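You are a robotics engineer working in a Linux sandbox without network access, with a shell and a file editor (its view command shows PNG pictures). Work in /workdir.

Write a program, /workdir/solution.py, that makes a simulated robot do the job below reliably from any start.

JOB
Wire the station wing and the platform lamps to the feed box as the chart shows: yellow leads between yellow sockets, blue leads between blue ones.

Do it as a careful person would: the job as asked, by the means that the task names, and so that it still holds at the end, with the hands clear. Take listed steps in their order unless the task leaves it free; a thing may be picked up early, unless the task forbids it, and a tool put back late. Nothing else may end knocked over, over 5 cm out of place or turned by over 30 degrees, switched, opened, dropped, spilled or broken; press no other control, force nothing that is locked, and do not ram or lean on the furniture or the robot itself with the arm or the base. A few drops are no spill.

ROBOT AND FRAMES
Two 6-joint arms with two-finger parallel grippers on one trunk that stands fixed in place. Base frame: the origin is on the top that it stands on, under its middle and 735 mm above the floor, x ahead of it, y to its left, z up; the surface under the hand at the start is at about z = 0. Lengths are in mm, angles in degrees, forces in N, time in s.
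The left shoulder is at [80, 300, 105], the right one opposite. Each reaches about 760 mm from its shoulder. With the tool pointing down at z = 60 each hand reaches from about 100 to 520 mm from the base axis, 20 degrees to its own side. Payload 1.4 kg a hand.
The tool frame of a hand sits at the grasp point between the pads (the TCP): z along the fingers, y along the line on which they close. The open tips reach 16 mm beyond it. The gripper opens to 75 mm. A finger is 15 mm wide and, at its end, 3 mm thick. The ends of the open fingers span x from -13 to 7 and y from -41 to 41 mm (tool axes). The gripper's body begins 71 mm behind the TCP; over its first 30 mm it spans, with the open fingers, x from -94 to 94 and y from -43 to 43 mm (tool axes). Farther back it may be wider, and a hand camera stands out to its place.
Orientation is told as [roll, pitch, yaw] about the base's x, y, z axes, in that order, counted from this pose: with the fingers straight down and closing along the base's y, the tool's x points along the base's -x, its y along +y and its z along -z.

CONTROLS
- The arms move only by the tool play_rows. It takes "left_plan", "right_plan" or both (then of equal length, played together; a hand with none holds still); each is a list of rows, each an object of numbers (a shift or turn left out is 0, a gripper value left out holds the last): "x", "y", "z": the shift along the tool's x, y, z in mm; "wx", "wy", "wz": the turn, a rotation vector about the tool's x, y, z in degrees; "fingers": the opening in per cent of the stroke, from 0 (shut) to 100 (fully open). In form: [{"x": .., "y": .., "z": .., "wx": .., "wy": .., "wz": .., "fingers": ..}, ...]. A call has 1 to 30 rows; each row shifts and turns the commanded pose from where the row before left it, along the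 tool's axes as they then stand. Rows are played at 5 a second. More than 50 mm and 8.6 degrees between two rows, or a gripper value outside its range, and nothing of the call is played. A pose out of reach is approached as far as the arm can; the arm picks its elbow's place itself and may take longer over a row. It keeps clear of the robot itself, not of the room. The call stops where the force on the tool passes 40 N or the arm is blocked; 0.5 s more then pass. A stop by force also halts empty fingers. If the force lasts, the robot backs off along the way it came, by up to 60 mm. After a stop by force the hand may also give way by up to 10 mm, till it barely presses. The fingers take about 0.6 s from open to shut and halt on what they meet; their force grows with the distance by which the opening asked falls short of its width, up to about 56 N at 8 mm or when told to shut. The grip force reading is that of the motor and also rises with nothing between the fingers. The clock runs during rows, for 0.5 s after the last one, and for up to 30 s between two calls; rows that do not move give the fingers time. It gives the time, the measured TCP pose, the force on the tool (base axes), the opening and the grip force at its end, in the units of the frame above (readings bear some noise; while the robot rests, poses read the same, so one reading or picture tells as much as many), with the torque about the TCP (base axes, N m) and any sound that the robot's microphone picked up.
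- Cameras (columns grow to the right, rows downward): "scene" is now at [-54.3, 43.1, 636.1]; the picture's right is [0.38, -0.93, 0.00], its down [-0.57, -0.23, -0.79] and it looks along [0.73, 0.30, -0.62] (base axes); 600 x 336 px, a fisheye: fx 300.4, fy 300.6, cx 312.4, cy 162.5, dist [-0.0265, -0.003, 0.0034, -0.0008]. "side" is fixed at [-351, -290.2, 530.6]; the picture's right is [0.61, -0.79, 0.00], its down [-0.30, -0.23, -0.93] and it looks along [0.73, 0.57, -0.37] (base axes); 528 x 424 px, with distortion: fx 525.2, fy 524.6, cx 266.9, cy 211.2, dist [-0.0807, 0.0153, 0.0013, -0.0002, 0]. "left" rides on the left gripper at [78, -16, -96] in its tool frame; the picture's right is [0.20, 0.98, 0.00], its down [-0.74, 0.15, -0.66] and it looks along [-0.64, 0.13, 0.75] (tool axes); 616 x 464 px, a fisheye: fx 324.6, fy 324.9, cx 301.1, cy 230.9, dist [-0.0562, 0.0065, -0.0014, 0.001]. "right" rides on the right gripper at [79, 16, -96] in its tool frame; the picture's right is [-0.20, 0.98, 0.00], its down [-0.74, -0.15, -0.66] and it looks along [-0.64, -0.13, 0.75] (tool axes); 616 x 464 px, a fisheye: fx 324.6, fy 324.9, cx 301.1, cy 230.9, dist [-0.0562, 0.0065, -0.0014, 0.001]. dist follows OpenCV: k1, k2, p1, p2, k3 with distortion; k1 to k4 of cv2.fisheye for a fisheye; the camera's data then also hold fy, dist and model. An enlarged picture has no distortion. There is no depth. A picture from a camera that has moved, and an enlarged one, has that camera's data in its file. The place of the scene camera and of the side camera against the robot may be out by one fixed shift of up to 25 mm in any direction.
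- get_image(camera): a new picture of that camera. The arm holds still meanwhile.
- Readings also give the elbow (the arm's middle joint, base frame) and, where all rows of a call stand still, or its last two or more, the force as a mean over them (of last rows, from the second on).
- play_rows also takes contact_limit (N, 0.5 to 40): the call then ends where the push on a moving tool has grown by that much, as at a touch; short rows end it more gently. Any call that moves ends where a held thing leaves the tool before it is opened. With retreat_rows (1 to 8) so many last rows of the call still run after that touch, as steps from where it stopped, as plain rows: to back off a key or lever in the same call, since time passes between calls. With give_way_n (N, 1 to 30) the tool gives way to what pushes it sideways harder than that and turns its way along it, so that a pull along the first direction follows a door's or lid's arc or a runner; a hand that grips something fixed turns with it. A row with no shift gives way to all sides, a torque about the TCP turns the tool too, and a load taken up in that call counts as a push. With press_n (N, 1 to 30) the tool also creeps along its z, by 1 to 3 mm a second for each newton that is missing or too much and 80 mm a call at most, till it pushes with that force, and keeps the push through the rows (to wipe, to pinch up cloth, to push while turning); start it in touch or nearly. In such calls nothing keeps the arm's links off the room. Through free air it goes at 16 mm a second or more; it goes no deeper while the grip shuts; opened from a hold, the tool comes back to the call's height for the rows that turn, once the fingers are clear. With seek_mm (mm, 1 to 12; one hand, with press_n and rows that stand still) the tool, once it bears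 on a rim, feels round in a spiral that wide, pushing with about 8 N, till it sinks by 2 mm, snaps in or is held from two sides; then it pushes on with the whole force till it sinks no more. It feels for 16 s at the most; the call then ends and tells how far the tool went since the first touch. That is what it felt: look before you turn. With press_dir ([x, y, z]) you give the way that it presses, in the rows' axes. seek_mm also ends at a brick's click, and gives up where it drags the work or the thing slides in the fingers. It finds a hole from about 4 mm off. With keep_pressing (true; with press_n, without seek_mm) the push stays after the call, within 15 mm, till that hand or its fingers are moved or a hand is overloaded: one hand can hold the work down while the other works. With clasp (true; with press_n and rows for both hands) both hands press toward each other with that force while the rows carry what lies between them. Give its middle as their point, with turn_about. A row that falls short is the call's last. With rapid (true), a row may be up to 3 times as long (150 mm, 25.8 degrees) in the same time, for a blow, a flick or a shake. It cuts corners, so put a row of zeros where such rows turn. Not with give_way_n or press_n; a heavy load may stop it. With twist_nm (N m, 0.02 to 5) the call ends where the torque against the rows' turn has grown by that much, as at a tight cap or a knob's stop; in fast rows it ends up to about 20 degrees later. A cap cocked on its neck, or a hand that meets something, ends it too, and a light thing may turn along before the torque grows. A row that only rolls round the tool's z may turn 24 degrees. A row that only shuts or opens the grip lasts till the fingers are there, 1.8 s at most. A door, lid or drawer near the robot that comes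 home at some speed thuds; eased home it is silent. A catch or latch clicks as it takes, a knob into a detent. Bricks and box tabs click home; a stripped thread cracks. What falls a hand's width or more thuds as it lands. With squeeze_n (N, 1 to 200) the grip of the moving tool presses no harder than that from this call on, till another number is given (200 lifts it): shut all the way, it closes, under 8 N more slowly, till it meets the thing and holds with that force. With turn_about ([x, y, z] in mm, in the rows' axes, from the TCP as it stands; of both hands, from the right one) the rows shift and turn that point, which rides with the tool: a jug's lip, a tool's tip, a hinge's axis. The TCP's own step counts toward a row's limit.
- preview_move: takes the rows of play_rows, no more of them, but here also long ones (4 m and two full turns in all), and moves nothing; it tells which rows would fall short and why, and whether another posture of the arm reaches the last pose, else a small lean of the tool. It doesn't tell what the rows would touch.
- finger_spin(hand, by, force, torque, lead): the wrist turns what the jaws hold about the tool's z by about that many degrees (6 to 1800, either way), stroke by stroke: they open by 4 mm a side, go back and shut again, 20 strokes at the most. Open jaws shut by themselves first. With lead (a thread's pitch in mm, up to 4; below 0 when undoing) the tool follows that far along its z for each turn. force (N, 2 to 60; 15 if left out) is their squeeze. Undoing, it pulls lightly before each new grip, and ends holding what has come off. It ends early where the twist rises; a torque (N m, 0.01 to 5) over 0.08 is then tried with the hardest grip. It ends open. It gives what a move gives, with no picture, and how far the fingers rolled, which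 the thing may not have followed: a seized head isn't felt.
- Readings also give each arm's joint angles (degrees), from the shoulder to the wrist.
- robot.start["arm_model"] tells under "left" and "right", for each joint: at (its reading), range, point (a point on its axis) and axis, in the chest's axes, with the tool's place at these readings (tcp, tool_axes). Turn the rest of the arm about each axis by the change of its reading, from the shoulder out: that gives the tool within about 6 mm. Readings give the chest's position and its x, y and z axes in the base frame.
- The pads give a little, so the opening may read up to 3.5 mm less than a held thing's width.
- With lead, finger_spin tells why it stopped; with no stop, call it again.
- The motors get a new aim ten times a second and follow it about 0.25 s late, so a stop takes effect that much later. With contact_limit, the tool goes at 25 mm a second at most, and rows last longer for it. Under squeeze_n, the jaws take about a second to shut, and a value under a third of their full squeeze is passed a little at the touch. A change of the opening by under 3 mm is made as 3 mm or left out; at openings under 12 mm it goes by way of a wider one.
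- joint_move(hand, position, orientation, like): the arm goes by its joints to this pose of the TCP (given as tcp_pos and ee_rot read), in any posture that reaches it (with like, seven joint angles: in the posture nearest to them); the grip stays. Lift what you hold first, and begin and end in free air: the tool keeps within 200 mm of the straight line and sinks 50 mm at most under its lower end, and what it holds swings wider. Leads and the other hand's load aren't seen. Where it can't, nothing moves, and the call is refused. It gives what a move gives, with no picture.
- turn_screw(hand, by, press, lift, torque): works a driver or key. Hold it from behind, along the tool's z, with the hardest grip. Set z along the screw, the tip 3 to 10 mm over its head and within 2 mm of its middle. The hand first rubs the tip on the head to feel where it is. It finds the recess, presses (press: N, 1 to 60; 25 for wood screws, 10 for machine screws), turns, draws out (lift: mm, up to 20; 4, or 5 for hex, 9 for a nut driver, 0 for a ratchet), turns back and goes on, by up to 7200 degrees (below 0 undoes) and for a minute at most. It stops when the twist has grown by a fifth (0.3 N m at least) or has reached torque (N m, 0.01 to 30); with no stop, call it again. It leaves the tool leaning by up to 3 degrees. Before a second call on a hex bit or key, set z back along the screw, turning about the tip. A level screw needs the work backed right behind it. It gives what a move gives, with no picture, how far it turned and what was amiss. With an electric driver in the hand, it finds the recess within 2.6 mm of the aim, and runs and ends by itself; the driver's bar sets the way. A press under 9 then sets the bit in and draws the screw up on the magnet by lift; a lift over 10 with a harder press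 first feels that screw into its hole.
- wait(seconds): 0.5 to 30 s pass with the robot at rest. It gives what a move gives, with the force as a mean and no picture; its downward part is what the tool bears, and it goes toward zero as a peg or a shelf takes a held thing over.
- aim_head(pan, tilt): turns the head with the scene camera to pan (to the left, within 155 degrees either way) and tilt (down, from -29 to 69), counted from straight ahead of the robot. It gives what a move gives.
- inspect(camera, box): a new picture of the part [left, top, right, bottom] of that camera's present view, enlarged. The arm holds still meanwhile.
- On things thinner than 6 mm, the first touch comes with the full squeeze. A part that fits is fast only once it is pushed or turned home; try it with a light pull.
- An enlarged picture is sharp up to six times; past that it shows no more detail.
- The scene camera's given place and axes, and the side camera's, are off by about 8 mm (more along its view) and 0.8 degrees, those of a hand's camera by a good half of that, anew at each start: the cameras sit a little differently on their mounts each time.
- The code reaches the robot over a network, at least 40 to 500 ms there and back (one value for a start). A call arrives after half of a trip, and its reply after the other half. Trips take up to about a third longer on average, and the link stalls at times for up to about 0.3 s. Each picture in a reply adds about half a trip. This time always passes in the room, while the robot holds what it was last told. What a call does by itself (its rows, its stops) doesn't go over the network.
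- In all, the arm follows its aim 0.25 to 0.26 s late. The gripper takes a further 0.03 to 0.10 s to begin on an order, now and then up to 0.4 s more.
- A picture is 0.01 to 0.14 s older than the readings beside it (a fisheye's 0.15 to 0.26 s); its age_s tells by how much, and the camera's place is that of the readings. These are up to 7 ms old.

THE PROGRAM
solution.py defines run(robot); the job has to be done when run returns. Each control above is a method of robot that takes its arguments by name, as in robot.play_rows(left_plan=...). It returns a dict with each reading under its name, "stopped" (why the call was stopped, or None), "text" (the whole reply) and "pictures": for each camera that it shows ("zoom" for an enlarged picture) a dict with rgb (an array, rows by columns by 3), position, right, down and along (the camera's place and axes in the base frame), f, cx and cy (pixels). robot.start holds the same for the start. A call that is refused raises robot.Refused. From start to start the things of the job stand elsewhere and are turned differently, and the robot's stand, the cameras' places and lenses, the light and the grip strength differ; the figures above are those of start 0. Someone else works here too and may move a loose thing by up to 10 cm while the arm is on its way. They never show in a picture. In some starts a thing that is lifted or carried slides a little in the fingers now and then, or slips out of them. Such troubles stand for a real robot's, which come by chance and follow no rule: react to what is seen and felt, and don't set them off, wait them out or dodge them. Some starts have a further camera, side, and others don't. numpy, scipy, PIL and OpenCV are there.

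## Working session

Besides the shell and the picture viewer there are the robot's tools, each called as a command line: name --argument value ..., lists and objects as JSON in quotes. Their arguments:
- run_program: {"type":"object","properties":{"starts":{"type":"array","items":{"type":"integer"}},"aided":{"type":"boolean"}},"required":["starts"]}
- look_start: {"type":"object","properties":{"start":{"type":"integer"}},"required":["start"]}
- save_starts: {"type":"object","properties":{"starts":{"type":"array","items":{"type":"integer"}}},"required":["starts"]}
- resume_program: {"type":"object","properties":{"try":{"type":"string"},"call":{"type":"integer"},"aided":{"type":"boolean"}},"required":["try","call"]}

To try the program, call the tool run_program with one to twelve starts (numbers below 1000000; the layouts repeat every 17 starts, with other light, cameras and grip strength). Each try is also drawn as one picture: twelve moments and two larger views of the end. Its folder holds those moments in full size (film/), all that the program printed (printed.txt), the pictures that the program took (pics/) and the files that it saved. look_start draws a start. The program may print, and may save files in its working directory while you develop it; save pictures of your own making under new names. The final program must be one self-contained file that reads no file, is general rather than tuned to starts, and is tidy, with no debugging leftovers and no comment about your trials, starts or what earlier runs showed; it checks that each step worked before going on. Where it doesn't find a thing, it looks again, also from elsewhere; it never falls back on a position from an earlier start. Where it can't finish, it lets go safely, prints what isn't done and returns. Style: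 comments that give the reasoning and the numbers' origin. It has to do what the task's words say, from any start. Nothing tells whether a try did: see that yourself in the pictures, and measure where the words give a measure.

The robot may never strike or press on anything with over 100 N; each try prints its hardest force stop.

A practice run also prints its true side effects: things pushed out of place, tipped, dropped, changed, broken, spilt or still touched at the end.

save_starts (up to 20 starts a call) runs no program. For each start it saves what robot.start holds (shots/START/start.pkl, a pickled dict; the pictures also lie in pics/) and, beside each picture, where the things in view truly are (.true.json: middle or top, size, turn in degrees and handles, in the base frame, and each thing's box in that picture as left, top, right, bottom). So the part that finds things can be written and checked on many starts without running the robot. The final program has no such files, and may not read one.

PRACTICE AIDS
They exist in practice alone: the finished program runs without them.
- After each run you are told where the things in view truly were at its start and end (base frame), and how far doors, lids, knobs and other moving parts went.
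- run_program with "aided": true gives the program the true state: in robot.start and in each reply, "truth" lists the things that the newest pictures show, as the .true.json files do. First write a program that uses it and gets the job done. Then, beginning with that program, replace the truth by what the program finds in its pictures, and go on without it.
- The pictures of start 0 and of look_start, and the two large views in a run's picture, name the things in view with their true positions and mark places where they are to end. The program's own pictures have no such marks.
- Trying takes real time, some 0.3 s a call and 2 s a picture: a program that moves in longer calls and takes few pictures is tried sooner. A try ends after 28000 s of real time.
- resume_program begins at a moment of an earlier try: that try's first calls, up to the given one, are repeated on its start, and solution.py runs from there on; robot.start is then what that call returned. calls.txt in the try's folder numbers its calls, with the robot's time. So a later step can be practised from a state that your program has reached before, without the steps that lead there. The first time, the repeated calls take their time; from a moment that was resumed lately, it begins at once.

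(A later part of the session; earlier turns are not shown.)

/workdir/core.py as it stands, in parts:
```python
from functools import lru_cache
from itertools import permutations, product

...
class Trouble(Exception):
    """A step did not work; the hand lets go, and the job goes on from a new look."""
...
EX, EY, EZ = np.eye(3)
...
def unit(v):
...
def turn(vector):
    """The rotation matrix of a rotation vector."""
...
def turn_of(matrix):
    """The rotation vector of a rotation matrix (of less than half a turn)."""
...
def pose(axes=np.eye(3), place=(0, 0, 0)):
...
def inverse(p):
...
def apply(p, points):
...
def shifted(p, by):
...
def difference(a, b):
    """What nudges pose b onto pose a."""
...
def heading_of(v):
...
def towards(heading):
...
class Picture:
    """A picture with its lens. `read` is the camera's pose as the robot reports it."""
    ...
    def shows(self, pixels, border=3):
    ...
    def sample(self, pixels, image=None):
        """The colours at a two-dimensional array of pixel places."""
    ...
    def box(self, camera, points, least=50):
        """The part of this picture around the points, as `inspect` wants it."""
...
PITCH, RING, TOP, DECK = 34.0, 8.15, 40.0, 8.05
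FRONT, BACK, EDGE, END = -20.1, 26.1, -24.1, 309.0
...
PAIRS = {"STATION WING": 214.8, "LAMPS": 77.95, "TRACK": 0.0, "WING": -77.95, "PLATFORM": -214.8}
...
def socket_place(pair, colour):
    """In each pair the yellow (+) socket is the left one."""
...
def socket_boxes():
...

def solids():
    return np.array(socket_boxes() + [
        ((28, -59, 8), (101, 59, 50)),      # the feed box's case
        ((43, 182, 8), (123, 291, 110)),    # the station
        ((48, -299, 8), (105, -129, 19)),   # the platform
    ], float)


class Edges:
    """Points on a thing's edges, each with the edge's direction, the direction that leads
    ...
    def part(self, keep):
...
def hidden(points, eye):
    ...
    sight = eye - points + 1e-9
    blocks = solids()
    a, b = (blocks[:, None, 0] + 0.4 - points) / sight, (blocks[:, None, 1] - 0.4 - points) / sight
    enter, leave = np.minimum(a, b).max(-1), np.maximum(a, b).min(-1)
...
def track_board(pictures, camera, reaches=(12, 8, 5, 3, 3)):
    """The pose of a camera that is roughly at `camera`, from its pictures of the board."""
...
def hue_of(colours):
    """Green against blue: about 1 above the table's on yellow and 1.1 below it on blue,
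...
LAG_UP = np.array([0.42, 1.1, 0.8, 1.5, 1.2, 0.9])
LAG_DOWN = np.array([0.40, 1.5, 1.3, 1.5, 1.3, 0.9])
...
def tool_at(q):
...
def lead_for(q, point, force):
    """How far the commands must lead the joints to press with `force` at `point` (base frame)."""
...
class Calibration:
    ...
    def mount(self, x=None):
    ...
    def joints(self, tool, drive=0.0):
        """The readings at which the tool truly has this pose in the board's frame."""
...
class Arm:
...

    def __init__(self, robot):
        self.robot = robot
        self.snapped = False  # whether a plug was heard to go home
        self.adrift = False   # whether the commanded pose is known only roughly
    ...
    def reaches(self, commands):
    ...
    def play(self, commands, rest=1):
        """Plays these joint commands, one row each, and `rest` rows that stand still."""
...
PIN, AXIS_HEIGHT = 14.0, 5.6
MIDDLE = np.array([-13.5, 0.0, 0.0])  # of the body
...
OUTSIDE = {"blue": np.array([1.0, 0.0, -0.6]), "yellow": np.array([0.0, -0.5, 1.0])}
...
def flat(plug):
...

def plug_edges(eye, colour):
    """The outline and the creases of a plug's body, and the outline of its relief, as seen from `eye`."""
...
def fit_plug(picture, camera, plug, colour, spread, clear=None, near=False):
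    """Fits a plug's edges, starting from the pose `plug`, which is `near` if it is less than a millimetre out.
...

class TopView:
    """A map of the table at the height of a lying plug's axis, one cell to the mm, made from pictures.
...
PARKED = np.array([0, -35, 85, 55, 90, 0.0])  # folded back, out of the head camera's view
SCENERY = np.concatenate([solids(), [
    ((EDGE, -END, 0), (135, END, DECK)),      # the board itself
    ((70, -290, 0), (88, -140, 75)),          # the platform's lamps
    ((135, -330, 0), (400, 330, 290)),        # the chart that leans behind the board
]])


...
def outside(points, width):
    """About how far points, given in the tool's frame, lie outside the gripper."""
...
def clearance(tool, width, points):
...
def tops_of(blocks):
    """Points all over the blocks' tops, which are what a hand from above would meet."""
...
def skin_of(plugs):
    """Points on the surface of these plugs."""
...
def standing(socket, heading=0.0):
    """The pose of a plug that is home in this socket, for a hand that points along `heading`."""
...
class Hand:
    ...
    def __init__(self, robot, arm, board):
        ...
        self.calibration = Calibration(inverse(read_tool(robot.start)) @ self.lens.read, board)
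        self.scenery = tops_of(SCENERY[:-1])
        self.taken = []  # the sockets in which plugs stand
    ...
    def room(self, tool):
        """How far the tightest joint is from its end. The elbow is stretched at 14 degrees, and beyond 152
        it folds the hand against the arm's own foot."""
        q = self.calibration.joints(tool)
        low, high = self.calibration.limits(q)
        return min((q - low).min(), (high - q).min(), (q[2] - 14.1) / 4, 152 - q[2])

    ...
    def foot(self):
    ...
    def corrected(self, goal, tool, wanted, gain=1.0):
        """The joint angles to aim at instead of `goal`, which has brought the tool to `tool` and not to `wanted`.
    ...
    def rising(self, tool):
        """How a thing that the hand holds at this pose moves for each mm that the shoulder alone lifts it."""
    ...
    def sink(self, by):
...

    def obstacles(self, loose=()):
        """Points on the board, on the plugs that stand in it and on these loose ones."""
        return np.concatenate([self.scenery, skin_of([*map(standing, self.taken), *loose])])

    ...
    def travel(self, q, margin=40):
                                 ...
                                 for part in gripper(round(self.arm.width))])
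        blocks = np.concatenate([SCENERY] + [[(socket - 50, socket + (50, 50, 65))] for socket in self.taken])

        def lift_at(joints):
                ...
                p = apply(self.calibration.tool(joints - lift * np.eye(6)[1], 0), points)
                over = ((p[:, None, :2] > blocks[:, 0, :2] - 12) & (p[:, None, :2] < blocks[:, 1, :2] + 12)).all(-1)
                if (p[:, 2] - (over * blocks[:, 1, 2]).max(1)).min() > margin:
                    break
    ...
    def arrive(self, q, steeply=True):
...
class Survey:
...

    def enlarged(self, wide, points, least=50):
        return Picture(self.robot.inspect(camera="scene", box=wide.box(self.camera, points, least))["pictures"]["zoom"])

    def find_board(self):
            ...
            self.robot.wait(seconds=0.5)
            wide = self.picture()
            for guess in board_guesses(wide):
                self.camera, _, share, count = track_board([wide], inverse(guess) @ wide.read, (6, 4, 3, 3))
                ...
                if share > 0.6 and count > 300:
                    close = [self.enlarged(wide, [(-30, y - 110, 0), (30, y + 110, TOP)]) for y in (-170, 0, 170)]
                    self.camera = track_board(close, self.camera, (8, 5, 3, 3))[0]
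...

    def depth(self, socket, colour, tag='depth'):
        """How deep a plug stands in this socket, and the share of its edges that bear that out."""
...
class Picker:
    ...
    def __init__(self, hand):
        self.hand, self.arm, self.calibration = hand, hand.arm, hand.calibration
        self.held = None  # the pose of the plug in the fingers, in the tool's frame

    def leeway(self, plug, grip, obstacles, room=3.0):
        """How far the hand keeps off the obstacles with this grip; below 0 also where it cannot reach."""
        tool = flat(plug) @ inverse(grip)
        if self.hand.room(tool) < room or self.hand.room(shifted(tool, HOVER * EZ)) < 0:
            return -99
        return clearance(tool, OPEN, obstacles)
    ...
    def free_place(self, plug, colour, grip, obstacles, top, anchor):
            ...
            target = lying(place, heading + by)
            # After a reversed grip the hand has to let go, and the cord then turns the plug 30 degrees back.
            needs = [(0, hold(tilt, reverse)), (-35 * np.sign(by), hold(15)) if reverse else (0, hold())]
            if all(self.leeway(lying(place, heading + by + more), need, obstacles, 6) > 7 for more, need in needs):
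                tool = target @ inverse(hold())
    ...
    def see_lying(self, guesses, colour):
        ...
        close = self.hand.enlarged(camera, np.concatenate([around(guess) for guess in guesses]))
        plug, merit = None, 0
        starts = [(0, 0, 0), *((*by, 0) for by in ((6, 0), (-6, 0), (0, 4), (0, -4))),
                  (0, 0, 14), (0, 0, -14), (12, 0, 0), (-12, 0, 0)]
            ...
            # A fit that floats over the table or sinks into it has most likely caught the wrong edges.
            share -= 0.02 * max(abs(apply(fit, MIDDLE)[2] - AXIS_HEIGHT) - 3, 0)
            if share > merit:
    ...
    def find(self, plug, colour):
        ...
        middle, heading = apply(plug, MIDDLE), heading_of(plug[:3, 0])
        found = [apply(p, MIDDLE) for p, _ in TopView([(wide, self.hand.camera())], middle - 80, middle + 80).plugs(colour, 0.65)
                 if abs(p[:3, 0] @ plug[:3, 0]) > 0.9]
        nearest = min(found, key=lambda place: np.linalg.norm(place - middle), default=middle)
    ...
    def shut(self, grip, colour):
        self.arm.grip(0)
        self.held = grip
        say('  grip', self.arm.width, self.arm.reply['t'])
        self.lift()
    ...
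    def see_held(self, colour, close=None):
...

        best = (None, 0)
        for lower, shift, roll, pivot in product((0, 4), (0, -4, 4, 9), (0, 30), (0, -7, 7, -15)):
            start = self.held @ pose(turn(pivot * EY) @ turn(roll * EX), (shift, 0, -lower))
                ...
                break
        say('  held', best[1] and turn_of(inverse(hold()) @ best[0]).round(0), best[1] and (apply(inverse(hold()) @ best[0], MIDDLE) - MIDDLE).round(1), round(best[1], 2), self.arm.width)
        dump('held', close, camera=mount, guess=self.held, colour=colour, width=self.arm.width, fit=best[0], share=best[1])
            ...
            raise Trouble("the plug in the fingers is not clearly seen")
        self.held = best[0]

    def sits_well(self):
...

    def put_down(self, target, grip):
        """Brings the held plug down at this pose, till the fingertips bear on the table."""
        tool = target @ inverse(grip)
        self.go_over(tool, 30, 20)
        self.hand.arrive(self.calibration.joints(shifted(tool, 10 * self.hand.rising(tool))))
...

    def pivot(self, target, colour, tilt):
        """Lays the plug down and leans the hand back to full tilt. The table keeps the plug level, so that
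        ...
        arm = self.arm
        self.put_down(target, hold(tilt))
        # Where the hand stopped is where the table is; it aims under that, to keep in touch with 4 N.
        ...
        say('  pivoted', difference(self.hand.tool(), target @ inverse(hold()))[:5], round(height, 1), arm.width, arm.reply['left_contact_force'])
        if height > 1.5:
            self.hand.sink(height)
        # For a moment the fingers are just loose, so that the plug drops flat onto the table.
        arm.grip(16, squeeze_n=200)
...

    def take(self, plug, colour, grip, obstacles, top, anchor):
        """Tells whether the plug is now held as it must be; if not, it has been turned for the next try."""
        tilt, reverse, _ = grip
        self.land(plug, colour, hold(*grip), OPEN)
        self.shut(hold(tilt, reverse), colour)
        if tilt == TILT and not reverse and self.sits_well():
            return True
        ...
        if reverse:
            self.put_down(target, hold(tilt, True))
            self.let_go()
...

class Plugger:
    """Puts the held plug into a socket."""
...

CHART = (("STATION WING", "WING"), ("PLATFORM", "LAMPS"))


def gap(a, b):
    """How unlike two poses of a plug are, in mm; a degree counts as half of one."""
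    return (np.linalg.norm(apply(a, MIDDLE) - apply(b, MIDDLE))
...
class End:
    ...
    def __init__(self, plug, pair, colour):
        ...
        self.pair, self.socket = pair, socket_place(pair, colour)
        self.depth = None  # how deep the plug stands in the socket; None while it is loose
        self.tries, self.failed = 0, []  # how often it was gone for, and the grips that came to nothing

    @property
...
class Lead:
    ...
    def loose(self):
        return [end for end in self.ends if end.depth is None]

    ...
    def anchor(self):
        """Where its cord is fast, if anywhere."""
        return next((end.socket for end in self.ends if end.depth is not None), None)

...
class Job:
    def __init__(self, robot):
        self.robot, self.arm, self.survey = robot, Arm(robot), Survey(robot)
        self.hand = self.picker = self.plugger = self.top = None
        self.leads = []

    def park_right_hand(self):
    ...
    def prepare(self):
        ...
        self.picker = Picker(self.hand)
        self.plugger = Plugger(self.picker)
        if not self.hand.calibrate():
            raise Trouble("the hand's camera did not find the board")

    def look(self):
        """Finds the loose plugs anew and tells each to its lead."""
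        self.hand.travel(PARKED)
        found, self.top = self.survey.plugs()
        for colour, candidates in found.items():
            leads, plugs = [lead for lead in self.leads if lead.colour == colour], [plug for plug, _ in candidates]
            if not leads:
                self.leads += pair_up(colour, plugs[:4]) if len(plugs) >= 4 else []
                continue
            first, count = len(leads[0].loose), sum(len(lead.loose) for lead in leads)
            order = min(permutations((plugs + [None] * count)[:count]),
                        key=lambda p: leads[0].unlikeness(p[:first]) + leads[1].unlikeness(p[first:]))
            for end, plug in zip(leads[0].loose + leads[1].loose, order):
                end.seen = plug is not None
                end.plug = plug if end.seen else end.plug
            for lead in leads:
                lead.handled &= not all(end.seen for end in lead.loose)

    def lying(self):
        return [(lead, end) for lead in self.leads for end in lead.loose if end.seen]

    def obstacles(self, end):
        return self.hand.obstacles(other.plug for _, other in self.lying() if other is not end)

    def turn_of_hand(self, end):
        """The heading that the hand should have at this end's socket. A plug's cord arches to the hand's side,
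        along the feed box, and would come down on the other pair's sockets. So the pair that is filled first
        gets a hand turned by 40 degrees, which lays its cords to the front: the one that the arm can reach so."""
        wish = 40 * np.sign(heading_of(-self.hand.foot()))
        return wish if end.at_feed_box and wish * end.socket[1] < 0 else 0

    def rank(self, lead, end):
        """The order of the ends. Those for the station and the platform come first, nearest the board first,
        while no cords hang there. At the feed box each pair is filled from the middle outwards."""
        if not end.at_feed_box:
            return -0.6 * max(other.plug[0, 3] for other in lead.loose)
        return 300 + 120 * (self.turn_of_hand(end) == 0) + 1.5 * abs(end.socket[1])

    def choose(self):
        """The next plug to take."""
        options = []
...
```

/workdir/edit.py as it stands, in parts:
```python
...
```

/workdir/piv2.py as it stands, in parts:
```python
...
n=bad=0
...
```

```bash
cd /workdir && python3 - <<'E'
from edit import *
# ---- board helper
sub(P2,'''class Edges:''','''def height_under(points, blocks, margin=0):
    """The top of the highest block within `margin` of each point; the table is at 0."""
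    p = np.asarray(points)[..., None, :2]
    over = ((p > blocks[:, 0, :2] - margin) & (p < blocks[:, 1, :2] + margin)).all(-1)
    return (over * blocks[:, 1, 2]).max(-1)


class Edges:''')
sub(P2,'''def solids():
    return np.array(socket_boxes() + [
        ((28, -59, 8), (101, 59, 50)),      # the feed box's case
        ((43, 182, 8), (123, 291, 110)),    # the station
        ((48, -299, 8), (105, -129, 19)),   # the platform
    ], float)
''','''SOLIDS = np.array(socket_boxes() + [
    ((28, -59, 8), (101, 59, 50)),       # the feed box's case
    ((43, 182, 8), (123, 291, 110)),     # the station
    ((48, -299, 8), (105, -129, 19)),    # the platform
])
BOARD = np.concatenate([SOLIDS, [((EDGE, -END, 0), (135, END, DECK))]])
LAMPS = ((70, -290, 0), (88, -140, 75))
BACKDROP = ((135, -330, 0), (400, 330, 290))  # the chart leans behind the board
''')
sub(P2,'''    blocks = solids()
    a, b = (blocks[:, None, 0] + 0.4 - points) / sight, (blocks[:, None, 1] - 0.4 - points) / sight''',
'''    a, b = (SOLIDS[:, None, 0] + 0.4 - points) / sight, (SOLIDS[:, None, 1] - 0.4 - points) / sight''')
sub(P5,'''SCENERY = np.concatenate([solids(), [
    ((EDGE, -END, 0), (135, END, DECK)),      # the board itself
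    ((70, -290, 0), (88, -140, 75)),          # the platform's lamps
    ((135, -330, 0), (400, 330, 290)),        # the chart that leans behind the board
]])
''','')
sub(P5,'tops_of(SCENERY[:-1])','tops_of([*BOARD, LAMPS])')
sub(P5,'''        blocks = np.concatenate([SCENERY] + [[(socket - 50, socket + (50, 50, 65))] for socket in self.taken])''',
'''        blocks = np.array([*BOARD, LAMPS, BACKDROP, *((socket - 50, socket + (50, 50, 65)) for socket in self.taken)])''')
sub(P5,'''                over = ((p[:, None, :2] > blocks[:, 0, :2] - 12) & (p[:, None, :2] < blocks[:, 1, :2] + 12)).all(-1)
                if (p[:, 2] - (over * blocks[:, 1, 2]).max(1)).min() > margin:''','''                if (p[:, 2] - height_under(p, blocks, 12)).min() > margin:''')
sub(P5,'''        """How far the tightest joint is from its end. The elbow is stretched at 14 degrees, and beyond 152
        it folds the hand against the arm's own foot."""''','''        """How far the tightest joint is from its end. The elbow is stretched at 14 degrees."""''')
sub(P5,', (q[2] - 14.1) / 4, 152 - q[2])',', (q[2] - 14.1) / 4)')
sub(P5,'''    def obstacles(self, loose=()):
        """Points on the board, on the plugs that stand in it and on these loose ones."""
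        return np.concatenate([self.scenery, skin_of([*map(standing, self.taken), *loose])])''',
'''    def obstacles(self, plug, others):
        """Points that are in the way of fingers that go for this plug: on the board, but for what the plug
        lies on, on the plugs that stand in it, and on the other loose ones."""
        higher = self.scenery[self.scenery[:, 2] > plug[2, 3] - AXIS_HEIGHT + 4]
        return np.concatenate([higher, skin_of([*map(standing, self.taken), *others])])''')

# ---- TopView
s=open(P4).read(); i=s.index('class TopView:')
open(P4,'w').write(s[:i]+'''def strength_of(hue, colour):
    """How surely, from 0 to 1, a hue, counted from the table's, is this colour."""
    return np.clip((hue - 0.25) / 0.25 if colour == "yellow" else (-hue - 0.5) / 0.3, 0, 1).astype(np.float32)


class TopView:
    """A map of what lies on the table, or at another level, with one cell to the mm. It is made from
    pictures of one camera, the sharpest first, and holds for each colour how surely a cell has it."""

    def __init__(self, pictures, camera, low, high, level=0.0):
        x, y = np.meshgrid(np.arange(low[0], high[0]), np.arange(low[1], high[1]))
        self.points = np.stack([x, y, np.full(x.shape, level + AXIS_HEIGHT)], -1)
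        seen, hue = np.zeros(x.shape, bool), np.zeros(x.shape, np.float32)
        for picture in pictures:
            pixels = picture.pixels(camera, self.points)
            new = picture.shows(pixels) & ~seen
            hue[new] = hue_of(picture.sample(pixels, cv2.GaussianBlur(picture.rgb, (0, 0), 0.8)))[new]
            seen |= new
        on_table = seen & ((x < EDGE) | (np.abs(y) > END))
        self.table_hue = np.median(hue[on_table]) if on_table.any() else np.median(hue)
        self.colour = {colour: seen * strength_of(hue - self.table_hue, colour) for colour in OUTSIDE}
        self.cells = {colour: self.points[(strength > 0.5) & on_table] - 2 * EZ for colour, strength in self.colour.items()}
        # A plug may lean on an edge, with its middle a little beyond what bears it.
        self.at_level = np.any([abs(height_under(self.points, BOARD, margin) - level) < 1 for margin in (-5, 5)], 0)

    def clutter(self, tool, own, colour, margin=3):
        """The area (mm^2) of cords and plugs that fingers at this pose would come down on or sweep up,
        not counting the plug of this colour that lies at `own` and the start of its cord."""
        area = 0
        for kind, points in self.cells.items():
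            points = points[np.abs(points - tool[:3, 3]).max(1) < 60]
            local = apply(inverse(own), points)
            foreign = (np.abs(local[:, 1]) > 8.5) | (local[:, 0] > 3) | (local[:, 0] < -55) | (kind != colour)
            points = apply(inverse(tool), points[foreign])
            points[:, 1] = np.maximum(np.abs(points[:, 1]) - OPEN / 2, 0)
            area += (outside(points, 0) < margin).sum()
        return area

    def plugs(self, colour, least):
        """What looks like lying plugs of this colour, best first: the pose, how well a plug's shape matches
        there (0.9 or more for a plug in full view, up to 0.75 for cords), and how well it would if turned round."""
        grid = np.stack(np.meshgrid(*[np.arange(-26, 27)] * 2), -1)
        parts = ((1.0, -26, -1, 0, 5), (0.35, -37, -28, 0, 2.2),                     # body and relief
                 (-0.5, -26, 0, 9.5, 13), (-0.5, 1.5, 8, 0, 6), (-0.25, -39, -32, 6, 9))  # bare around them
        scores = []
        for heading in range(0, 360, 10):
            along = grid @ towards(heading)[:2] + MIDDLE[0]
            across = np.abs(grid @ towards(heading + 90)[:2])
            masks = [(w, (along > a) & (along < b) & (across >= c) & (across < d)) for w, a, b, c, d in parts]
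            kernel = sum(w * mask / mask.sum() for w, mask in masks) / 1.35
            scores.append(cv2.filter2D(self.colour[colour], -1, kernel.astype(np.float32)))
        best, which = np.max(scores, 0) * self.at_level, np.argmax(scores, 0)
        while best.max() > least:
            cell = np.unravel_index(best.argmax(), best.shape)
            heading = 10 * which[cell]
            yield lying(self.points[cell], heading), best[cell], scores[which[cell] - 18][cell]
            ends = [np.round(cell[::-1] + k * towards(heading)[:2]).astype(int).tolist() for k in (-14, 14)]
            cv2.line(best, *ends, 0, 15)
''')

# ---- Survey
s=open(P6).read(); i=s.index('    def depth(self')
open(P6,'w').write(s[:i]+'''    def look(self):
        """Takes the pictures for what follows. Cords show only if the work area is enlarged, in four parts."""
        self.wide, self.close = self.picture(), []
        left, top, right, bottom = self.wide.box(self.camera, list(product((-280, 60), (-340, 340), [0])))
        x, y = (left + right) // 2, (top + bottom) // 2
        self.views = [self.zoom([a, b, c, d]) for (a, c), (b, d)
                      in product(((left, x + 2), (x - 2, right)), ((top, y + 2), (y - 2, bottom)))] + [self.wide]
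        self.top = TopView(self.views, self.camera, *self.AREA)
        dump('survey', self.enlarged([(-250, -330, 0), (-250, 330, 0), (60, -330, 100), (60, 330, 100)]), camera=self.camera)

    def showing(self, pictures, point, border):
        return next((p for p in pictures if p.shows(p.pixels(self.camera, point), border)), None)

    def stands(self, socket, colour):
        """Whether a plug of this colour stands in the socket. Lower than 10 mm, its ring would be taken for it."""
        across = unit(np.cross(self.camera[:3, 3] - socket, EZ))
        points = np.array([[socket + a * across + z * EZ for a in range(-3, 4)] for z in range(10, 25)])
        picture = self.showing(self.views, socket + 17 * EZ, 20) or self.wide
        share = strength_of(hue_of(picture.sample(picture.pixels(self.camera, points))) - self.top.table_hue, colour).mean()
        say_if(share < 0.8, '  STANDS', socket[1], round(share, 2))
        return share > 0.4

    def plugs(self, colour, count, level, taken):
        """The `count` things at this level that look most like lying plugs of this colour, apart from the plugs in
        the `taken` sockets. Each has its pose and a mark: over 1.5 for a plug in full view, up to 1.2 for cords."""
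        top = TopView(self.views, self.camera, *self.AREA, level) if level else self.top
        eye, upright = self.camera[:3, 3], np.reshape([socket + z * EZ for socket in taken for z in range(0, 40, 4)], (-1, 3))
        free = (match for match in top.plugs(colour, 0.5)
                if (np.linalg.norm(np.cross(upright - eye, unit(apply(match[0], MIDDLE) - eye)), axis=1) > 8).all())
        for plug, *scores in islice(free, count):
            middle, heading, fits = apply(plug, MIDDLE), heading_of(plug[:3, 0]), []
            if not self.showing(self.close, middle, 80):
                self.close.append(self.enlarged([middle]))
            picture = self.showing(self.close, middle, 80) or self.close[-1]
            for (by, score), roll in product(zip((0, 180), scores), (0, 30)):
                start = lying(middle, heading + by) @ pose(turn(roll * EX))
                fit, share = fit_plug(picture, self.camera, start, colour, (3, 3, 10, 5, 5, 1))
                fits.append((flat(fit), score + share))
            say('  survey', colour, np.round(scores, 2), np.round([f[1] for f in fits], 2), middle, round(heading))
            yield max(fits, key=lambda fit: fit[1])
''')
sub(P6,'''    def __init__(self, robot):
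        self.robot, self.board, self.camera = robot, None, None
''','''    AREA = (-450, -520), (135, 520)  # all that the arm can reach

    def __init__(self, robot):
        self.robot = robot
        self.board = self.camera = self.wide = self.top = None
        self.views, self.close = [], []
''')
sub(P6,'''    def enlarged(self, wide, points, least=50):
        return Picture(self.robot.inspect(camera="scene", box=wide.box(self.camera, points, least))["pictures"]["zoom"])
''','''    def zoom(self, box):
        return Picture(self.robot.inspect(camera="scene", box=box)["pictures"]["zoom"])

    def enlarged(self, points):
        return self.zoom(self.wide.box(self.camera, points))
''')
sub(P6,'            wide = self.picture()\n            for guess','            wide = self.wide = self.picture()\n            for guess')
sub(P6,'self.enlarged(wide, [(-30, y - 110','self.enlarged([(-30, y - 110')
sub(P1,'from itertools import permutations, product','from itertools import islice, permutations, product')

# ---- Picker
sub(P7,'''        self.held = None  # the pose of the plug in the fingers, in the tool's frame
''','''        self.held = None    # the pose of the plug in the fingers, in the tool's frame
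        self.seen = None    # the same in the camera's frame, once it has been measured
        self.origin = None  # the tool's pose where the fingers shut
''')
sub(P7,'''        if self.hand.room(tool) < room or self.hand.room(shifted(tool, HOVER * EZ)) < 0:
            return -99''','''        # Bent beyond 152 degrees, the elbow folds the hand against the arm's own foot.
        unfolded = 152 - self.calibration.joints(tool)[2]
        if min(self.hand.room(tool), unfolded) < room or self.hand.room(shifted(tool, HOVER * EZ)) < 0:
            return -99''')
sub(P7,'''            # After a reversed grip the hand has to let go, and the cord then turns the plug 30 degrees back.
            needs = [(0, hold(tilt, reverse)), (-35 * np.sign(by), hold(15)) if reverse else (0, hold())]
''','''            # After a reversed grip the hand has to let go, and the cord then undoes up to half of the turn.
            then = [(0, hold(15)), (-np.clip(by / 2, -40, 40), hold(15))] if reverse else [(0, hold())]
            needs = [(0, hold(tilt, reverse)), *then]
''')
sub(P7,'''        plug, merit = None, 0
''','''        plug, merit, height = None, 0, apply(guesses[0], MIDDLE)[2]
''')
sub(P7,'abs(apply(fit, MIDDLE)[2] - AXIS_HEIGHT) - 3','abs(apply(fit, MIDDLE)[2] - height) - 3')
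sub(P7,'''        found = [apply(p, MIDDLE) for p, _ in TopView([(wide, self.hand.camera())], middle - 80, middle + 80).plugs(colour, 0.65)
                 if abs(p[:3, 0] @ plug[:3, 0]) > 0.9]''','''        top = TopView([wide], self.hand.camera(), middle - 80, middle + 80, level_of(plug))
        found = [apply(p, MIDDLE) for p, *_ in top.plugs(colour, 0.65) if abs(p[:3, 0] @ plug[:3, 0]) > 0.9]''')
sub(P4,'''def plug_edges(''','''def level_of(plug):
    """The height of the surface that a plug lies on."""
    return min((0, *BOARD[:, 1, 2]), key=lambda level: abs(level + AXIS_HEIGHT - apply(plug, MIDDLE)[2]))


def plug_edges(''')
sub(P5,'self.scenery[:, 2] > plug[2, 3] - AXIS_HEIGHT + 4]','self.scenery[:, 2] > level_of(plug) + 1]')
sub(P7,'''        self.held = grip
        say('  grip\'''','''        self.held, self.seen, self.origin = grip, None, self.hand.tool()
        say('  grip\'''')
s=open(P7).read(); i=s.index('        best = (None, 0)\n        for lower'); j=s.index("        say('  held'")
open(P7,'w').write(s[:i]+'''        def fit(start, near, lowering=3):
            return fit_plug(close, mount, start, colour, (10, 8, 2, 4, 2, lowering), clear, near)

        def better(a, b):
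            return b if b[1] > a[1] else a

        # Gloss on the plug can make it look smaller, and so farther off. Hence it counts as being where it was
        # last seen, unless that fits clearly worse; and a new fit is tried nearer to the camera as well.
        best = kept = (None, 0) if self.seen is None else fit(mount @ self.seen, True, 0.1)
        if kept[1] < 0.75:
            best = (self.held, 0)
            for lower, shift, roll, pivot in product((0, 4), (0, -4, 4, 9), (0, 30), (0, -7, 7, -15)):
                best = better(best, fit(self.held @ pose(turn(pivot * EY) @ turn(roll * EX), (shift, 0, -lower)), False))
                if best[1] > 0.82:
                    break
            rough, sight = best[0], unit(apply(best[0], MIDDLE) - mount[:3, 3])
            for nearer, shift in product((4, 8), (0, -1, 1)):
                best = better(best, fit(shifted(rough, -nearer * sight) @ pose(place=shift * nearer / 8 * EX), True))
            best = best if best[1] > kept[1] + 0.1 else kept
'''+s[j:])
sub(P7,"round(best[1], 2), self.arm.width)","round(best[1], 2), self.arm.width, 'kept' if best is kept else 'new')")
sub(P7,'''        self.held = best[0]
''','''        self.held, self.seen = best[0], inverse(mount) @ best[0]
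''')
sub(P7,'''    def put_down(self, target, grip):
        """Brings the held plug down at this pose, till the fingertips bear on the table."""
        tool = target @ inverse(grip)
''','''    def put_down(self, tool):
        """Brings the hand down at this pose, till the fingertips bear on the table."""
''')
sub(P7,'''    def pivot(self''','''    def put_back(self):
        """Ends a step that went wrong: whatever is in the fingers goes back to where it was taken from."""
        with suppress(Trouble):
            if self.held is not None:
                self.put_down(self.origin)
        self.let_go()

    def pivot(self''')
sub(P1,'from functools import lru_cache','from contextlib import suppress\nfrom functools import lru_cache')
sub(P7,'self.put_down(target, hold(tilt))','self.put_down(target @ inverse(hold(tilt)))')
sub(P7,'self.put_down(target, hold(tilt, True))','self.put_down(target @ inverse(hold(tilt, True)))')
sub(P7,'''        if height > 1.5:
            self.hand.sink(height)
''','''        self.hand.sink(max(height, 0) + 3)  # the calibration is 3 mm out between postures that differ so much
''')

# ---- Plugger
s=open(P7).read(); i=s.index('class Plugger:')
open(P7,'w').write(s[:i]+'''HOME = 13.0  # a pin that is seen this deep, of its 14 mm, is home


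class Plugger:
    """Puts the held plug into a socket."""

    def __init__(self, picker, socket, colour):
        self.picker, self.hand, self.arm, self.calibration = picker, picker.hand, picker.arm, picker.calibration
        self.socket, self.colour = socket, colour
        self.camera = None  # the camera's pose at the last look
        self.tip = None     # and where the pin's tip was then, counted from the socket

    def upright(self, grip, wish=0):
        """The pose of a plug that is home in the socket, for a hand with this grip that heads as near
        to `wish` as its joints and the neighbouring plugs allow."""
        radial = heading_of(self.socket - self.hand.foot())
        neighbours = skin_of(standing(other) for other in self.hand.taken if (other != self.socket).any())

        def merit(heading):
            tool = standing(self.socket, heading) @ inverse(grip)
            return (min(self.hand.room(tool), 12) * 10 + min(clearance(tool, OPEN, neighbours), 8) * 10
                    - abs(heading - wish) * 0.6 - abs(heading - radial) * 0.5)

        return standing(self.socket, max(range(-45, 46, 5), key=merit))

    def see(self, camera):
        """Measures the camera's pose, which is near `camera`, and the place of the pin's tip. Plug and socket
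        are seen in the same picture, so that the arm's errors play no part."""
        to_tool = inverse(self.calibration.mount())
        points = np.r_[around(camera @ to_tool @ self.picker.held), [self.socket + (0, 12, -4), self.socket - (0, 12, 4)]]
        close, wide = self.hand.enlarged(camera, points), self.hand.picture()
        self.picker.see_held(self.colour, close)
        best = (camera, None, 0, 0)
        for drop in (0, 4, -4, 8):
            best = max(best, track_board([wide], shifted(camera, -drop * EZ)), key=lambda fit: fit[3])
            if best[2] > 0.7:
                break
        camera, _, share, count = track_board([close, wide], best[0], (5, 3, 3))
        say('  socket tip', (apply(camera @ self.picker.seen, PIN * EX) - self.socket).round(1), 'lean', -np.degrees((camera @ self.picker.seen)[:2, 0]).round(1), round(share, 2), count, self.arm.reply['left_contact_force'])
        say_if(False, share < 0.55 and dump('nosocket', wide, camera=camera))
        if share < 0.4:
            raise Trouble("the socket is not clearly seen")
        self.camera, self.tip = camera, apply(camera @ self.picker.seen, PIN * EX) - self.socket

    def depth(self, likely):
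        """How deep the pin is in the hole; 0 if it is beside it. One that was heard to snap is all but home."""
        depth = 0
        with suppress(Trouble):
            self.see(shifted(self.camera, -(PIN if self.arm.snapped else likely) * EZ - self.tip))
            depth = -self.tip[2] * (np.linalg.norm(self.tip[:2]) < 4)
        return max(depth, 12 * self.arm.snapped)

    def aim(self, home):
        """Brings the pin's tip to 3.5 mm over where it would enter a plug at `home`."""
        hand, goal = self.hand, self.arm.q
        hole = home[:3, 3] - self.socket
        # On the way down the shoulder will lean the plug 2 degrees forward, so it starts leaning back.
        home = home @ pose(place=PIN * EX) @ pose(turn(2 * EY)) @ pose(place=-PIN * EX)
        wide, self.camera, _ = hand.look()
        dump('aim', wide, camera=self.camera)
        self.picker.see_held(self.colour)
        for attempt in range(8):
            if not self.picker.sits_well():
                raise Trouble("the plug has slid in the fingers")
            # The plug's roll about its own axis is of no account.
            axis = self.picker.held[:3, 0]
            up = unit(np.cross(axis, -EY))
            held = pose(np.c_[axis, np.cross(up, axis), up], self.picker.held[:3, 3])
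            wanted = shifted(home, PIN * EZ + (9 if attempt == 0 else 3.5) * hand.rising(home)) @ inverse(held)
            goal = hand.corrected(goal, self.camera @ inverse(self.calibration.mount()), wanted, 1 if attempt < 2 else 0.6)
            before = hand.camera()
            if not hand.arrive(goal, steeply=False):
                raise Trouble("the hand met something over the socket")
            self.see(hand.camera() @ inverse(before) @ self.camera)
            # The hole's funnel takes the pin from 2 mm off.
            if np.linalg.norm(self.tip - hole - self.tip[2] * hand.rising(home)) < 0.7 + 0.2 * attempt and self.tip[2] < 11:
                return
        raise Trouble("the pin does not come to rest over the socket")

    def push(self, force):
        """Presses down on the plug. 25 N would bend the soft wrist by 25 degrees, so each joint is commanded ahead
        of where it is by just its share of a straight downward force, and by its friction."""
        arm, board = self.arm, self.calibration.board()
        lead = lead_for(arm.q, apply(board, self.socket), -force * board[:3, 2])
        commands = np.linspace(arm.command, arm.q + lead + (0, LAG_UP[1], LAG_UP[2], -LAG_DOWN[3], 0, 0), 4)[1:]
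        played = arm.reaches(commands) and arm.play(commands, 2)
        say('  press', force, played, (arm.command - arm.q).round(1), (np.array(arm.reply['left_contact_force']) @ board[:3, :3]).round(1))
        return played

    def ease(self):
        """Under a push the joints are wound up like springs; they must be eased before the fingers open."""
        arm = self.arm
        arm.play(np.linspace(arm.command, arm.q, int(np.abs(arm.command - arm.q).max() / 3) + 2)[1:])

    def drive_home(self, depth, forces):
        """Presses with these forces in turn, till the plug is seen to be home; tells how deep it got."""
        first = inverse(tool_at(self.arm.q))
        for force in forces:
            if depth > HOME:
                break
            # If the hand has turned by 7 degrees, the plug is turning in the fingers.
            holding = self.push(force) and np.linalg.norm(turn_of(first @ tool_at(self.arm.q))) < 7
            if self.arm.snapped or depth > 11 or not holding or force == forces[-1]:
                depth = self.depth(max(depth, 9))
            if not holding:
                break
        self.ease()
        return depth

    def leave(self):
        """Lets go of the standing plug and draws the fingers straight back."""
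        self.arm.grip(OPEN)
        self.picker.held = None
        self.hand.shift(-45 * self.hand.tool()[:3, 2], 8)

    def insert(self, wish):
        """Puts the held plug into the socket and lets go of it; tells how deep it stands."""
        arm, hand, home = self.arm, self.hand, self.upright(hold(), wish)
        say('  SOCKET', self.socket[1], round(heading_of(-home[:3, 2])))
        if not hand.travel(self.calibration.joints(shifted(home @ inverse(hold()), home[:3, 2] * 25 + 50 * EZ))):
            raise Trouble("the way to the socket is blocked")
        aside = np.zeros(3)
        for _ in range(4):
            self.aim(shifted(home, aside))
            arm.snapped = False
            # The pin slides in freely for 4 mm; if it has not under 8 N, it stands on the rim.
            hand.sink(self.tip[2] + 5)
            self.push(8)
            depth = self.depth(5)
            # Beyond 22 N the wrist trails so far that the robot may take the arm to be blocked.
            depth = self.drive_home(depth, range(10, 23, 2) if depth > 2 else ())
            if depth > 4:
                self.leave()
                say('  INSERTED', arm.snapped, round(depth, 1), arm.reply['t'])
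                return depth
            say('  MISSED', self.tip)
            aside = np.clip(aside - 0.3 * self.tip * (1, 1, 0), -1.5, 1.5)
            hand.shift(20 * EZ, 5)
        raise Trouble("the pin does not find the hole")

    def seat(self, depth):
        """Pushes home a plug that stands only so deep in the socket, and tells how deep it then is.
        A steeper grip halves the lever on the wrist, so that it can push harder."""
        arm, hand, picker = self.arm, self.hand, self.picker
        for steeper in (26, 21, 16, 10, 0):
            grip = hold() @ pose(place=MIDDLE + 2 * EX) @ pose(turn(steeper * EY)) @ pose(place=-MIDDLE - 2 * EX)
            tool = shifted(self.upright(grip), (PIN - depth) * EZ) @ inverse(grip)
            if hand.room(tool) > 6:
                break
        say('  SEAT', self.socket[1], round(depth, 1), steeper, round(heading_of(tool[:3, 2])))
        arm.grip(OPEN)
        if not hand.travel(self.calibration.joints(shifted(tool, -60 * tool[:3, 2]))):
            raise Trouble("the way to the socket is blocked")
        goal, self.camera = arm.q, hand.look()[1]
        try:
            for back in (25, 0, 0, 0, 0):
                goal = hand.corrected(goal, self.camera @ inverse(self.calibration.mount()), shifted(tool, -back * tool[:3, 2]))
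                if not hand.arrive(goal):
                    raise Trouble("the hand met something at the socket")
                wide, self.camera, _ = hand.look()
                dump('seat', wide, camera=self.camera)
                say('  seat', back, difference(self.camera @ inverse(self.calibration.mount()), tool).round(1))
                if np.linalg.norm((self.camera @ inverse(self.calibration.mount()) - tool)[:3, 3]) < 2:
                    break
            if arm.grip(0) < 7.5:
                raise Trouble("the plug is not in the fingers")
            say('  grip', arm.width)
            picker.held, picker.seen, self.tip, arm.snapped = grip, None, -depth * EZ, False
            depth = max(depth, self.drive_home(depth, (6, 10, 14, 17, 20, 23, 26, 29, 32, 35)))
        finally:
            self.leave()
        say('  SEATED', arm.snapped, round(depth, 1), arm.reply['t'])
        return depth
''')

# ---- Job
s=open(P8).read(); i=s.index('    def look(self):'); 
open(P8,'w').write(s[:i]+'''    def ends(self):
        return [(lead, end) for lead in self.leads for end in lead.ends]

    def lying(self):
        return [(lead, end) for lead, end in self.ends() if end.seen and not end.stands]

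    def loose_plugs(self, colour, count, least, levels):
        """The poses of up to `count` lying plugs. A place loses credit each time that nothing was got there."""
        marked = [(mark - 0.15 * sum(gap(plug, other) < 12 for other in self.missed), plug) for level in levels
                  for plug, mark in self.survey.plugs(colour, count + (2 if least > 1 else 5), level, self.hand.taken)]
        plugs = []
        for mark, plug in sorted(marked, key=lambda pair: -pair[0]):
            if mark > least and all(np.linalg.norm(apply(plug, MIDDLE) - apply(other, MIDDLE)) > 11 for other in plugs):
                plugs.append(plug)
        return plugs[:count]

    def look(self, swing, least, levels):
        """Sees which plugs stand in their sockets, finds the loose ones anew and tells each to its lead."""
        self.hand.travel(PARKED + (swing, 0, 0, 0, 0, 0))
        self.survey.look()
        for lead, end in self.ends():
            end.stands = end.depth > 0 and self.survey.stands(end.socket, lead.colour)
        self.hand.taken = [end.socket for _, end in self.ends() if end.stands]
        for colour in OUTSIDE:
            leads = [lead for lead in self.leads if lead.colour == colour]
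            loose = [end for lead in leads for end in lead.loose]
            if not leads:
                plugs = self.loose_plugs(colour, 4, least, levels)
                self.leads += pair_up(colour, plugs) if len(plugs) == 4 else []
            elif loose:
                plugs, first = self.loose_plugs(colour, len(loose), least, levels), len(leads[0].loose)
                order = min(permutations(plugs + [None] * (len(loose) - len(plugs))),
                            key=lambda p: leads[0].unlikeness(p[:first]) + leads[1].unlikeness(p[first:]))
                for end, plug in zip(loose, order):
                    end.seen = plug is not None
                    end.plug = plug if end.seen else end.plug
                    say_if(not end.seen, 'NOTE unseen', colour, end.pair)
                for lead in leads:
                    lead.handled &= not all(end.seen for end in lead.loose)

    def obstacles(self, end):
        return self.hand.obstacles(end.plug, [other.plug for _, other in self.lying() if other is not end])

    def turn_of_hand(self, end):
        """The heading that the hand should have at this end's socket. A plug's cord arches to the hand's side,
        along the feed box, and would come down on the other pair's sockets. So the pair that is filled first
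        gets a hand turned by 40 degrees, which lays its cords to the front: the one that the arm can reach so."""
        wish = 40 * np.sign(heading_of(-self.hand.foot()))
        return wish if end.at_feed_box and wish * end.socket[1] < 0 else 0

    def rank(self, lead, end):
        """The order of the ends. Those for the station and the platform come first, nearest the board first,
        while no cords hang there. At the feed box each pair is filled from the middle outwards."""
        if not end.at_feed_box:
            return -0.6 * max(other.plug[0, 3] for other in lead.loose)
        return 300 + 120 * (self.turn_of_hand(end) == 0) + 1.5 * abs(end.socket[1])

    def choose(self):
        """The next step, if there is one."""
        for lead, end in self.ends():
            if end.stands and not end.done and end.pushes < 2:
                return partial(self.seat, lead, end)
        best = (np.inf, None)
        for lead, end in sorted(self.lying(), key=lambda pair: self.rank(*pair)):
            cost = self.rank(lead, end) + 12 * end.tries ** 2
            if end.tries < 12 and cost < best[0]:
                effort, grip, leeway = self.picker.best_grip(end.plug, lead.colour, self.obstacles(end), self.survey.top, end.failed)
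                say('    option', lead.colour, end.pair, apply(end.plug, MIDDLE).round(0), round(heading_of(end.plug[:3, 0])), round(cost), np.round(effort), grip, round(leeway, 1))
                cost += min(effort, 200) / 5
                if grip is not None and cost < best[0]:
                    best = (cost, partial(self.plug_in, lead, end, grip, leeway))
        return best[1]

    def make_room(self, end, leeway):
        """Nudges this end's plug or a neighbour, if that gives the fingers more room; tells whether it did."""
        def leeway_after(moved, way):
            plugs = {other: shifted(other.plug, -way * (other is moved) * EX) for _, other in self.lying()}
            plug = plugs.pop(end)
            obstacles = self.hand.obstacles(plug, plugs.values())
            return max(self.picker.leeway(plug, hold(tilt), obstacles) for tilt in TILTS)

        options = [(min(leeway_after(other, way), 9) - way / 20, lead, other, way) for lead, other in self.lying()
                   if np.linalg.norm((other.plug - end.plug)[:3, 3]) < 50 and level_of(other.plug) == 0
                   for way in (6, 9, 12, 15, 20)]
        after, lead, other, way = max(options, key=lambda option: option[0], default=(-99, None, None, 0))
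        if after > leeway + 1:
            lead.handled = True
            self.picker.nudge(other.plug, lead.colour, way, self.obstacles(other))
        return after > leeway + 1

    def plug_in(self, lead, end, grip, leeway):
        say('PLUG', lead.colour, end.pair, apply(end.plug, MIDDLE).round(0), round(heading_of(end.plug[:3, 0])), grip, round(leeway, 1), self.arm.reply['t'])
        end.tries += 1
        lead.handled = True
        if leeway < 2.5 and self.make_room(end, leeway):
            return
        try:
            self.picker.grasp(end.plug, lead.colour, grip)
        except Trouble:
            end.failed.append(grip)
            self.missed.append(end.plug)
            raise
        if self.picker.make_ready(end.plug, lead.colour, grip, self.obstacles(end), self.survey.top, lead.anchor):
            end.depth, end.pushes = Plugger(self.picker, end.socket, lead.colour).insert(self.turn_of_hand(end)), 0
            self.hand.taken.append(end.socket)

    def seat(self, lead, end):
        end.pushes += 1
        end.depth = Plugger(self.picker, end.socket, lead.colour).seat(end.depth)

    def undone(self):
        done = [(end.pair, lead.colour) for lead, end in self.ends() if end.done]
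        return [f"{colour} at {pair}" for pairs in CHART for pair in pairs for colour in OUTSIDE if (pair, colour) not in done]

    def work(self):
        """Looks, takes a step and looks again, till all plugs are seen to stand or no search finds anything to do."""
        search = 0
        while search < len(SEARCHES):
            say_if(search, 'NOTE search', search)
            self.look(*SEARCHES[search])
            if not self.undone():
                break
            say_if(self.arm.reply['t'] > LIMIT, 'NOTE limit', search := 9 if self.arm.reply['t'] > LIMIT else search); step = search < 9 and self.choose()
            search = 0 if step else search + 1
            try:
                if step:
                    step()
            except (Trouble, self.robot.Refused) as trouble:
                say('TROUBLE', trouble)
                self.picker.put_back()


def run(robot):
    job = Job(robot)
    try:
        job.prepare()
        job.work()
    except (Trouble, robot.Refused) as trouble:
        print("Stopped:", trouble)
    say('FINAL', [(end.pair[:1] + lead.colour[0], round(float(end.depth), 1)) for lead, end in job.ends()])
    print("Not plugged in: " + ", ".join(job.undone()) if job.undone() else "All eight plugs are home.")
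''')
sub(P8,'''            say_if(self.arm.reply['t'] > LIMIT, 'NOTE limit', search := 9 if self.arm.reply['t'] > LIMIT else search); step = search < 9 and self.choose()
''','''            if self.arm.reply['t'] > LIMIT: break  # DEV
            step = self.choose()
''')
sub(P1,'import lru_cache','import lru_cache, partial')
sub(P8,'''CHART = (("STATION WING", "WING"), ("PLATFORM", "LAMPS"))
''','''CHART = (("STATION WING", "WING"), ("PLATFORM", "LAMPS"))
# Ever wider searches for plugs: how far the parked arm swings, in case that it hides one,
# the least mark that counts, in case that cords lie across one, and the levels that one may have fallen on.
SEARCHES = ((0, 1.2, (0,)), (-40, 1.2, (0,)), (25, 1.2, (0, DECK, 19, TOP, 50)), (0, 0.9, (0, DECK, 19, TOP, 50)))
''')
sub(P8,'''        self.depth = None  # how deep the plug stands in the socket; None while it is loose
        self.tries, self.failed = 0, []  # how often it was gone for, and the grips that came to nothing
''','''        self.depth, self.stands = 0, False  # how deep the hand left it in the socket, and whether it is still there
        self.tries, self.pushes = 0, 0  # how often it was gone for, and pushed once more
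        self.failed = []  # the grips that came to nothing

    @property
    def done(self):
        return self.stands and self.depth > HOME
''')
sub(P8,'if end.depth is None]','if not end.stands]')
sub(P8,'if end.depth is not None), None)','if end.stands), None)')
sub(P8,'''        self.hand = self.picker = self.plugger = self.top = None
        self.leads = []
''','''        self.hand = self.picker = None
        self.leads = []
        self.missed = []  # the poses at which the hand found no plug to hold
''')
sub(P8,'''        self.plugger = Plugger(self.picker)
''','')
sub(P7,'''    def take(self, plug, colour, grip, obstacles, top, anchor):
        """Tells whether the plug is now held as it must be; if not, it has been turned for the next try."""
        tilt, reverse, _ = grip
        self.land(plug, colour, hold(*grip), OPEN)
        self.shut(hold(tilt, reverse), colour)
''','''    def grasp(self, plug, colour, grip):
        self.land(plug, colour, hold(*grip), OPEN)
        self.shut(hold(*grip[:2]), colour)

    def make_ready(self, plug, colour, grip, obstacles, top, anchor):
        """Tells whether the plug that was grasped is now held as it must be; if not, it has been turned
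        and laid down for the next try."""
        tilt, reverse, _ = grip
''')
E
cat > build.py <<'E'
import sys,glob,re
parts=sorted(glob.glob('/workdir/src/p[0-9]_*.py'))
src=''.join(open(p).read() for p in parts)
open('/workdir/core.py','w').write(src)
if sys.argv[1:]==['final']:
    src=''.join(l for l in src.splitlines(True) if not re.match(r'\s*(say|say_if|dump)\(',l) and '# DEV' not in l)
else:
    for extra in sys.argv[1:]: src+='\n\n'+open(extra).read()
open('/workdir/solution.py','w').write(src)
E
python3 build.py src/x_common.py src/x_limit.py && python3 -m pyflakes solution.py 2>&1 | head; grep -n "solids()\|SCENERY" solution.py
```

```text
python3.13: No module named pyflakes
```

```bash
cd /workdir && python3 - <<'E'
from edit import *
sub(P7,'''                break
        self.ease()
        return depth
''','''                break
        return depth
''')
sub(P7,'''        self.arm.grip(OPEN)
        self.picker.held = None
        self.hand.shift(-45''','''        self.ease()
        self.arm.grip(OPEN)
        self.picker.held = None
        self.hand.shift(-45''')
sub(P7,'''            hand.shift(20 * EZ, 5)
''','''            self.ease()
            hand.shift(20 * EZ, 5)
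''')
E
python3 build.py src/x_common.py src/x_limit.py; cat > t33.py <<'E'
from surv import *
import time,core
for run,k,taken in (('runs/022_start81',-1,'SY SB LY LB WY PY PB'),('runs/022_start81',4,'PB PY'),('runs/022_start52',-1,'SY SB WY WB PY'),('runs/020_start60',-1,'SY LY LB WY WB PY PB')):
    name,cam,w,zs,big=surveys(run)[k]
    s=Survey(None); s.camera=cam; s.picture=lambda:load(w); s.zoom=lambda box:load(big)
    t=time.time(); s.look(); s.close=[load(z) for z in zs]
    socks={p[0]+c[0].upper():(socket_place(p,c),c) for p in PAIRS if p!='TRACK' for c in OUTSIDE}
    print(run,name,'stands',[n for n,(p,c) in socks.items() if s.stands(p,c)],round(time.time()-t,1))
    T=[socks[n][0] for n in taken.split()]
    for c in OUTSIDE:
        for level in (0,DECK,19,TOP,50):
            r=[(*apply(p,MIDDLE).round().astype(int).tolist(),round(heading_of(p[:3,0])),round(float(m),2)) for p,m in s.plugs(c,4,level,T) if m>0.9]
            if r: print('  ',c,level,r)
    print(round(time.time()-t,1))
E
python3 t33.py
```

```text
runs/022_start81 d128_survey.jpg stands ['SB', 'SY', 'LB', 'LY', 'WY', 'PB', 'PY'] 0.7
   blue 0 [(-105, 121, 5, -70, 1.34)]
   yellow 0 [(-19, 94, 6, 22, 1.3), (-21, 281, 6, -114, 1.24), (-18, 297, 6, 65, 1.31), (-24, -175, 6, -78, 1.24)]
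   yellow 8.05 [(67, 174, 14, -85, 1.45), (37, 184, 15, 76, 1.21), (-23, 86, 14, 24, 1.28), (-25, 270, 14, -114, 1.23)]
   yellow 40.0 [(26, 37, 47, -110, 1.2), (-24, 255, 46, 56, 1.11), (34, 66, 47, -118, 1.09)]
   yellow 50 [(33, 61, 55, -99, 1.23), (25, 38, 56, -105, 1.2), (25, -4, 55, 82, 1.13), (24, -26, 55, -102, 1.01)]
16.1
runs/022_start81 d046_survey.jpg stands ['PB', 'PY'] 0.6
   blue 0 [(-94, 28, 5, 115, 1.75), (-107, 120, 6, -53, 1.61), (-76, 146, 6, -51, 1.69), (-88, 11, 6, -80, 0.94)]
   yellow 0 [(-92, -117, 5, 142, 1.88), (-217, 92, 6, -67, 1.89), (-180, 108, 6, -67, 1.86), (47, -305, 6, -108, 1.05)]
   yellow 8.05 [(49, -161, 12, 92, 1.24), (44, -300, 14, -102, 1.16), (48, -194, 14, -81, 1.1), (45, -276, 14, 97, 0.95)]
   yellow 19 [(42, -199, 25, -89, 1.11), (45, -292, 25, 63, 0.92)]
   yellow 40.0 [(30, -181, 44, 91, 1.17), (30, -210, 46, -89, 1.11)]
15.9
runs/022_start52 d202_survey.jpg stands ['SB', 'SY', 'WB', 'WY', 'PY'] 0.6
   blue 0 [(-190, -88, 5, 114, 1.88), (-184, -103, 6, -67, 0.96)]
   blue 8.05 [(50, -211, 14, 138, 1.25), (75, 66, 14, 69, 0.91)]
   blue 19 [(44, -217, 25, 138, 1.24)]
   blue 40.0 [(27, -224, 46, 141, 1.18)]
   yellow 0 [(-60, -73, 5, 99, 1.9), (32, 384, 5, 25, 1.24), (-23, 303, 6, 64, 1.19), (-55, -89, 6, -61, 1.02)]
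   yellow 8.05 [(48, 117, 13, 104, 1.32), (43, -171, 14, 91, 1.36), (46, -186, 14, -96, 1.25), (-29, 287, 13, 64, 1.26)]
   yellow 19 [(39, -181, 24, 87, 1.07)]
   yellow 40.0 [(31, 83, 44, 102, 1.29), (27, -188, 46, 93, 1.28), (29, -207, 46, -91, 1.11)]
   yellow 50 [(27, 56, 53, -69, 1.21)]
16.4
runs/020_start60 d172_survey.jpg stands ['SY', 'LB', 'LY', 'WB', 'WY', 'PB', 'PY'] 0.6
   blue 8.05 [(2, 165, 14, -154, 1.69)]
   blue 40.0 [(-22, 123, 44, -135, 0.93)]
   yellow 0 [(-33, 118, 5, 0, 1.33), (-25, -166, 6, -72, 1.22), (-29, -146, 6, 99, 1.21), (-70, 119, 6, 177, 1.26)]
   yellow 8.05 [(63, 171, 14, 100, 1.16), (-28, -174, 14, -73, 1.22), (66, 117, 14, -92, 1.02), (49, 176, 15, 134, 1.13)]
   yellow 40.0 [(23, 35, 45, -118, 1.22)]
   yellow 50 [(38, 61, 56, -100, 0.9), (24, 33, 56, -104, 1.02)]
15.9
```

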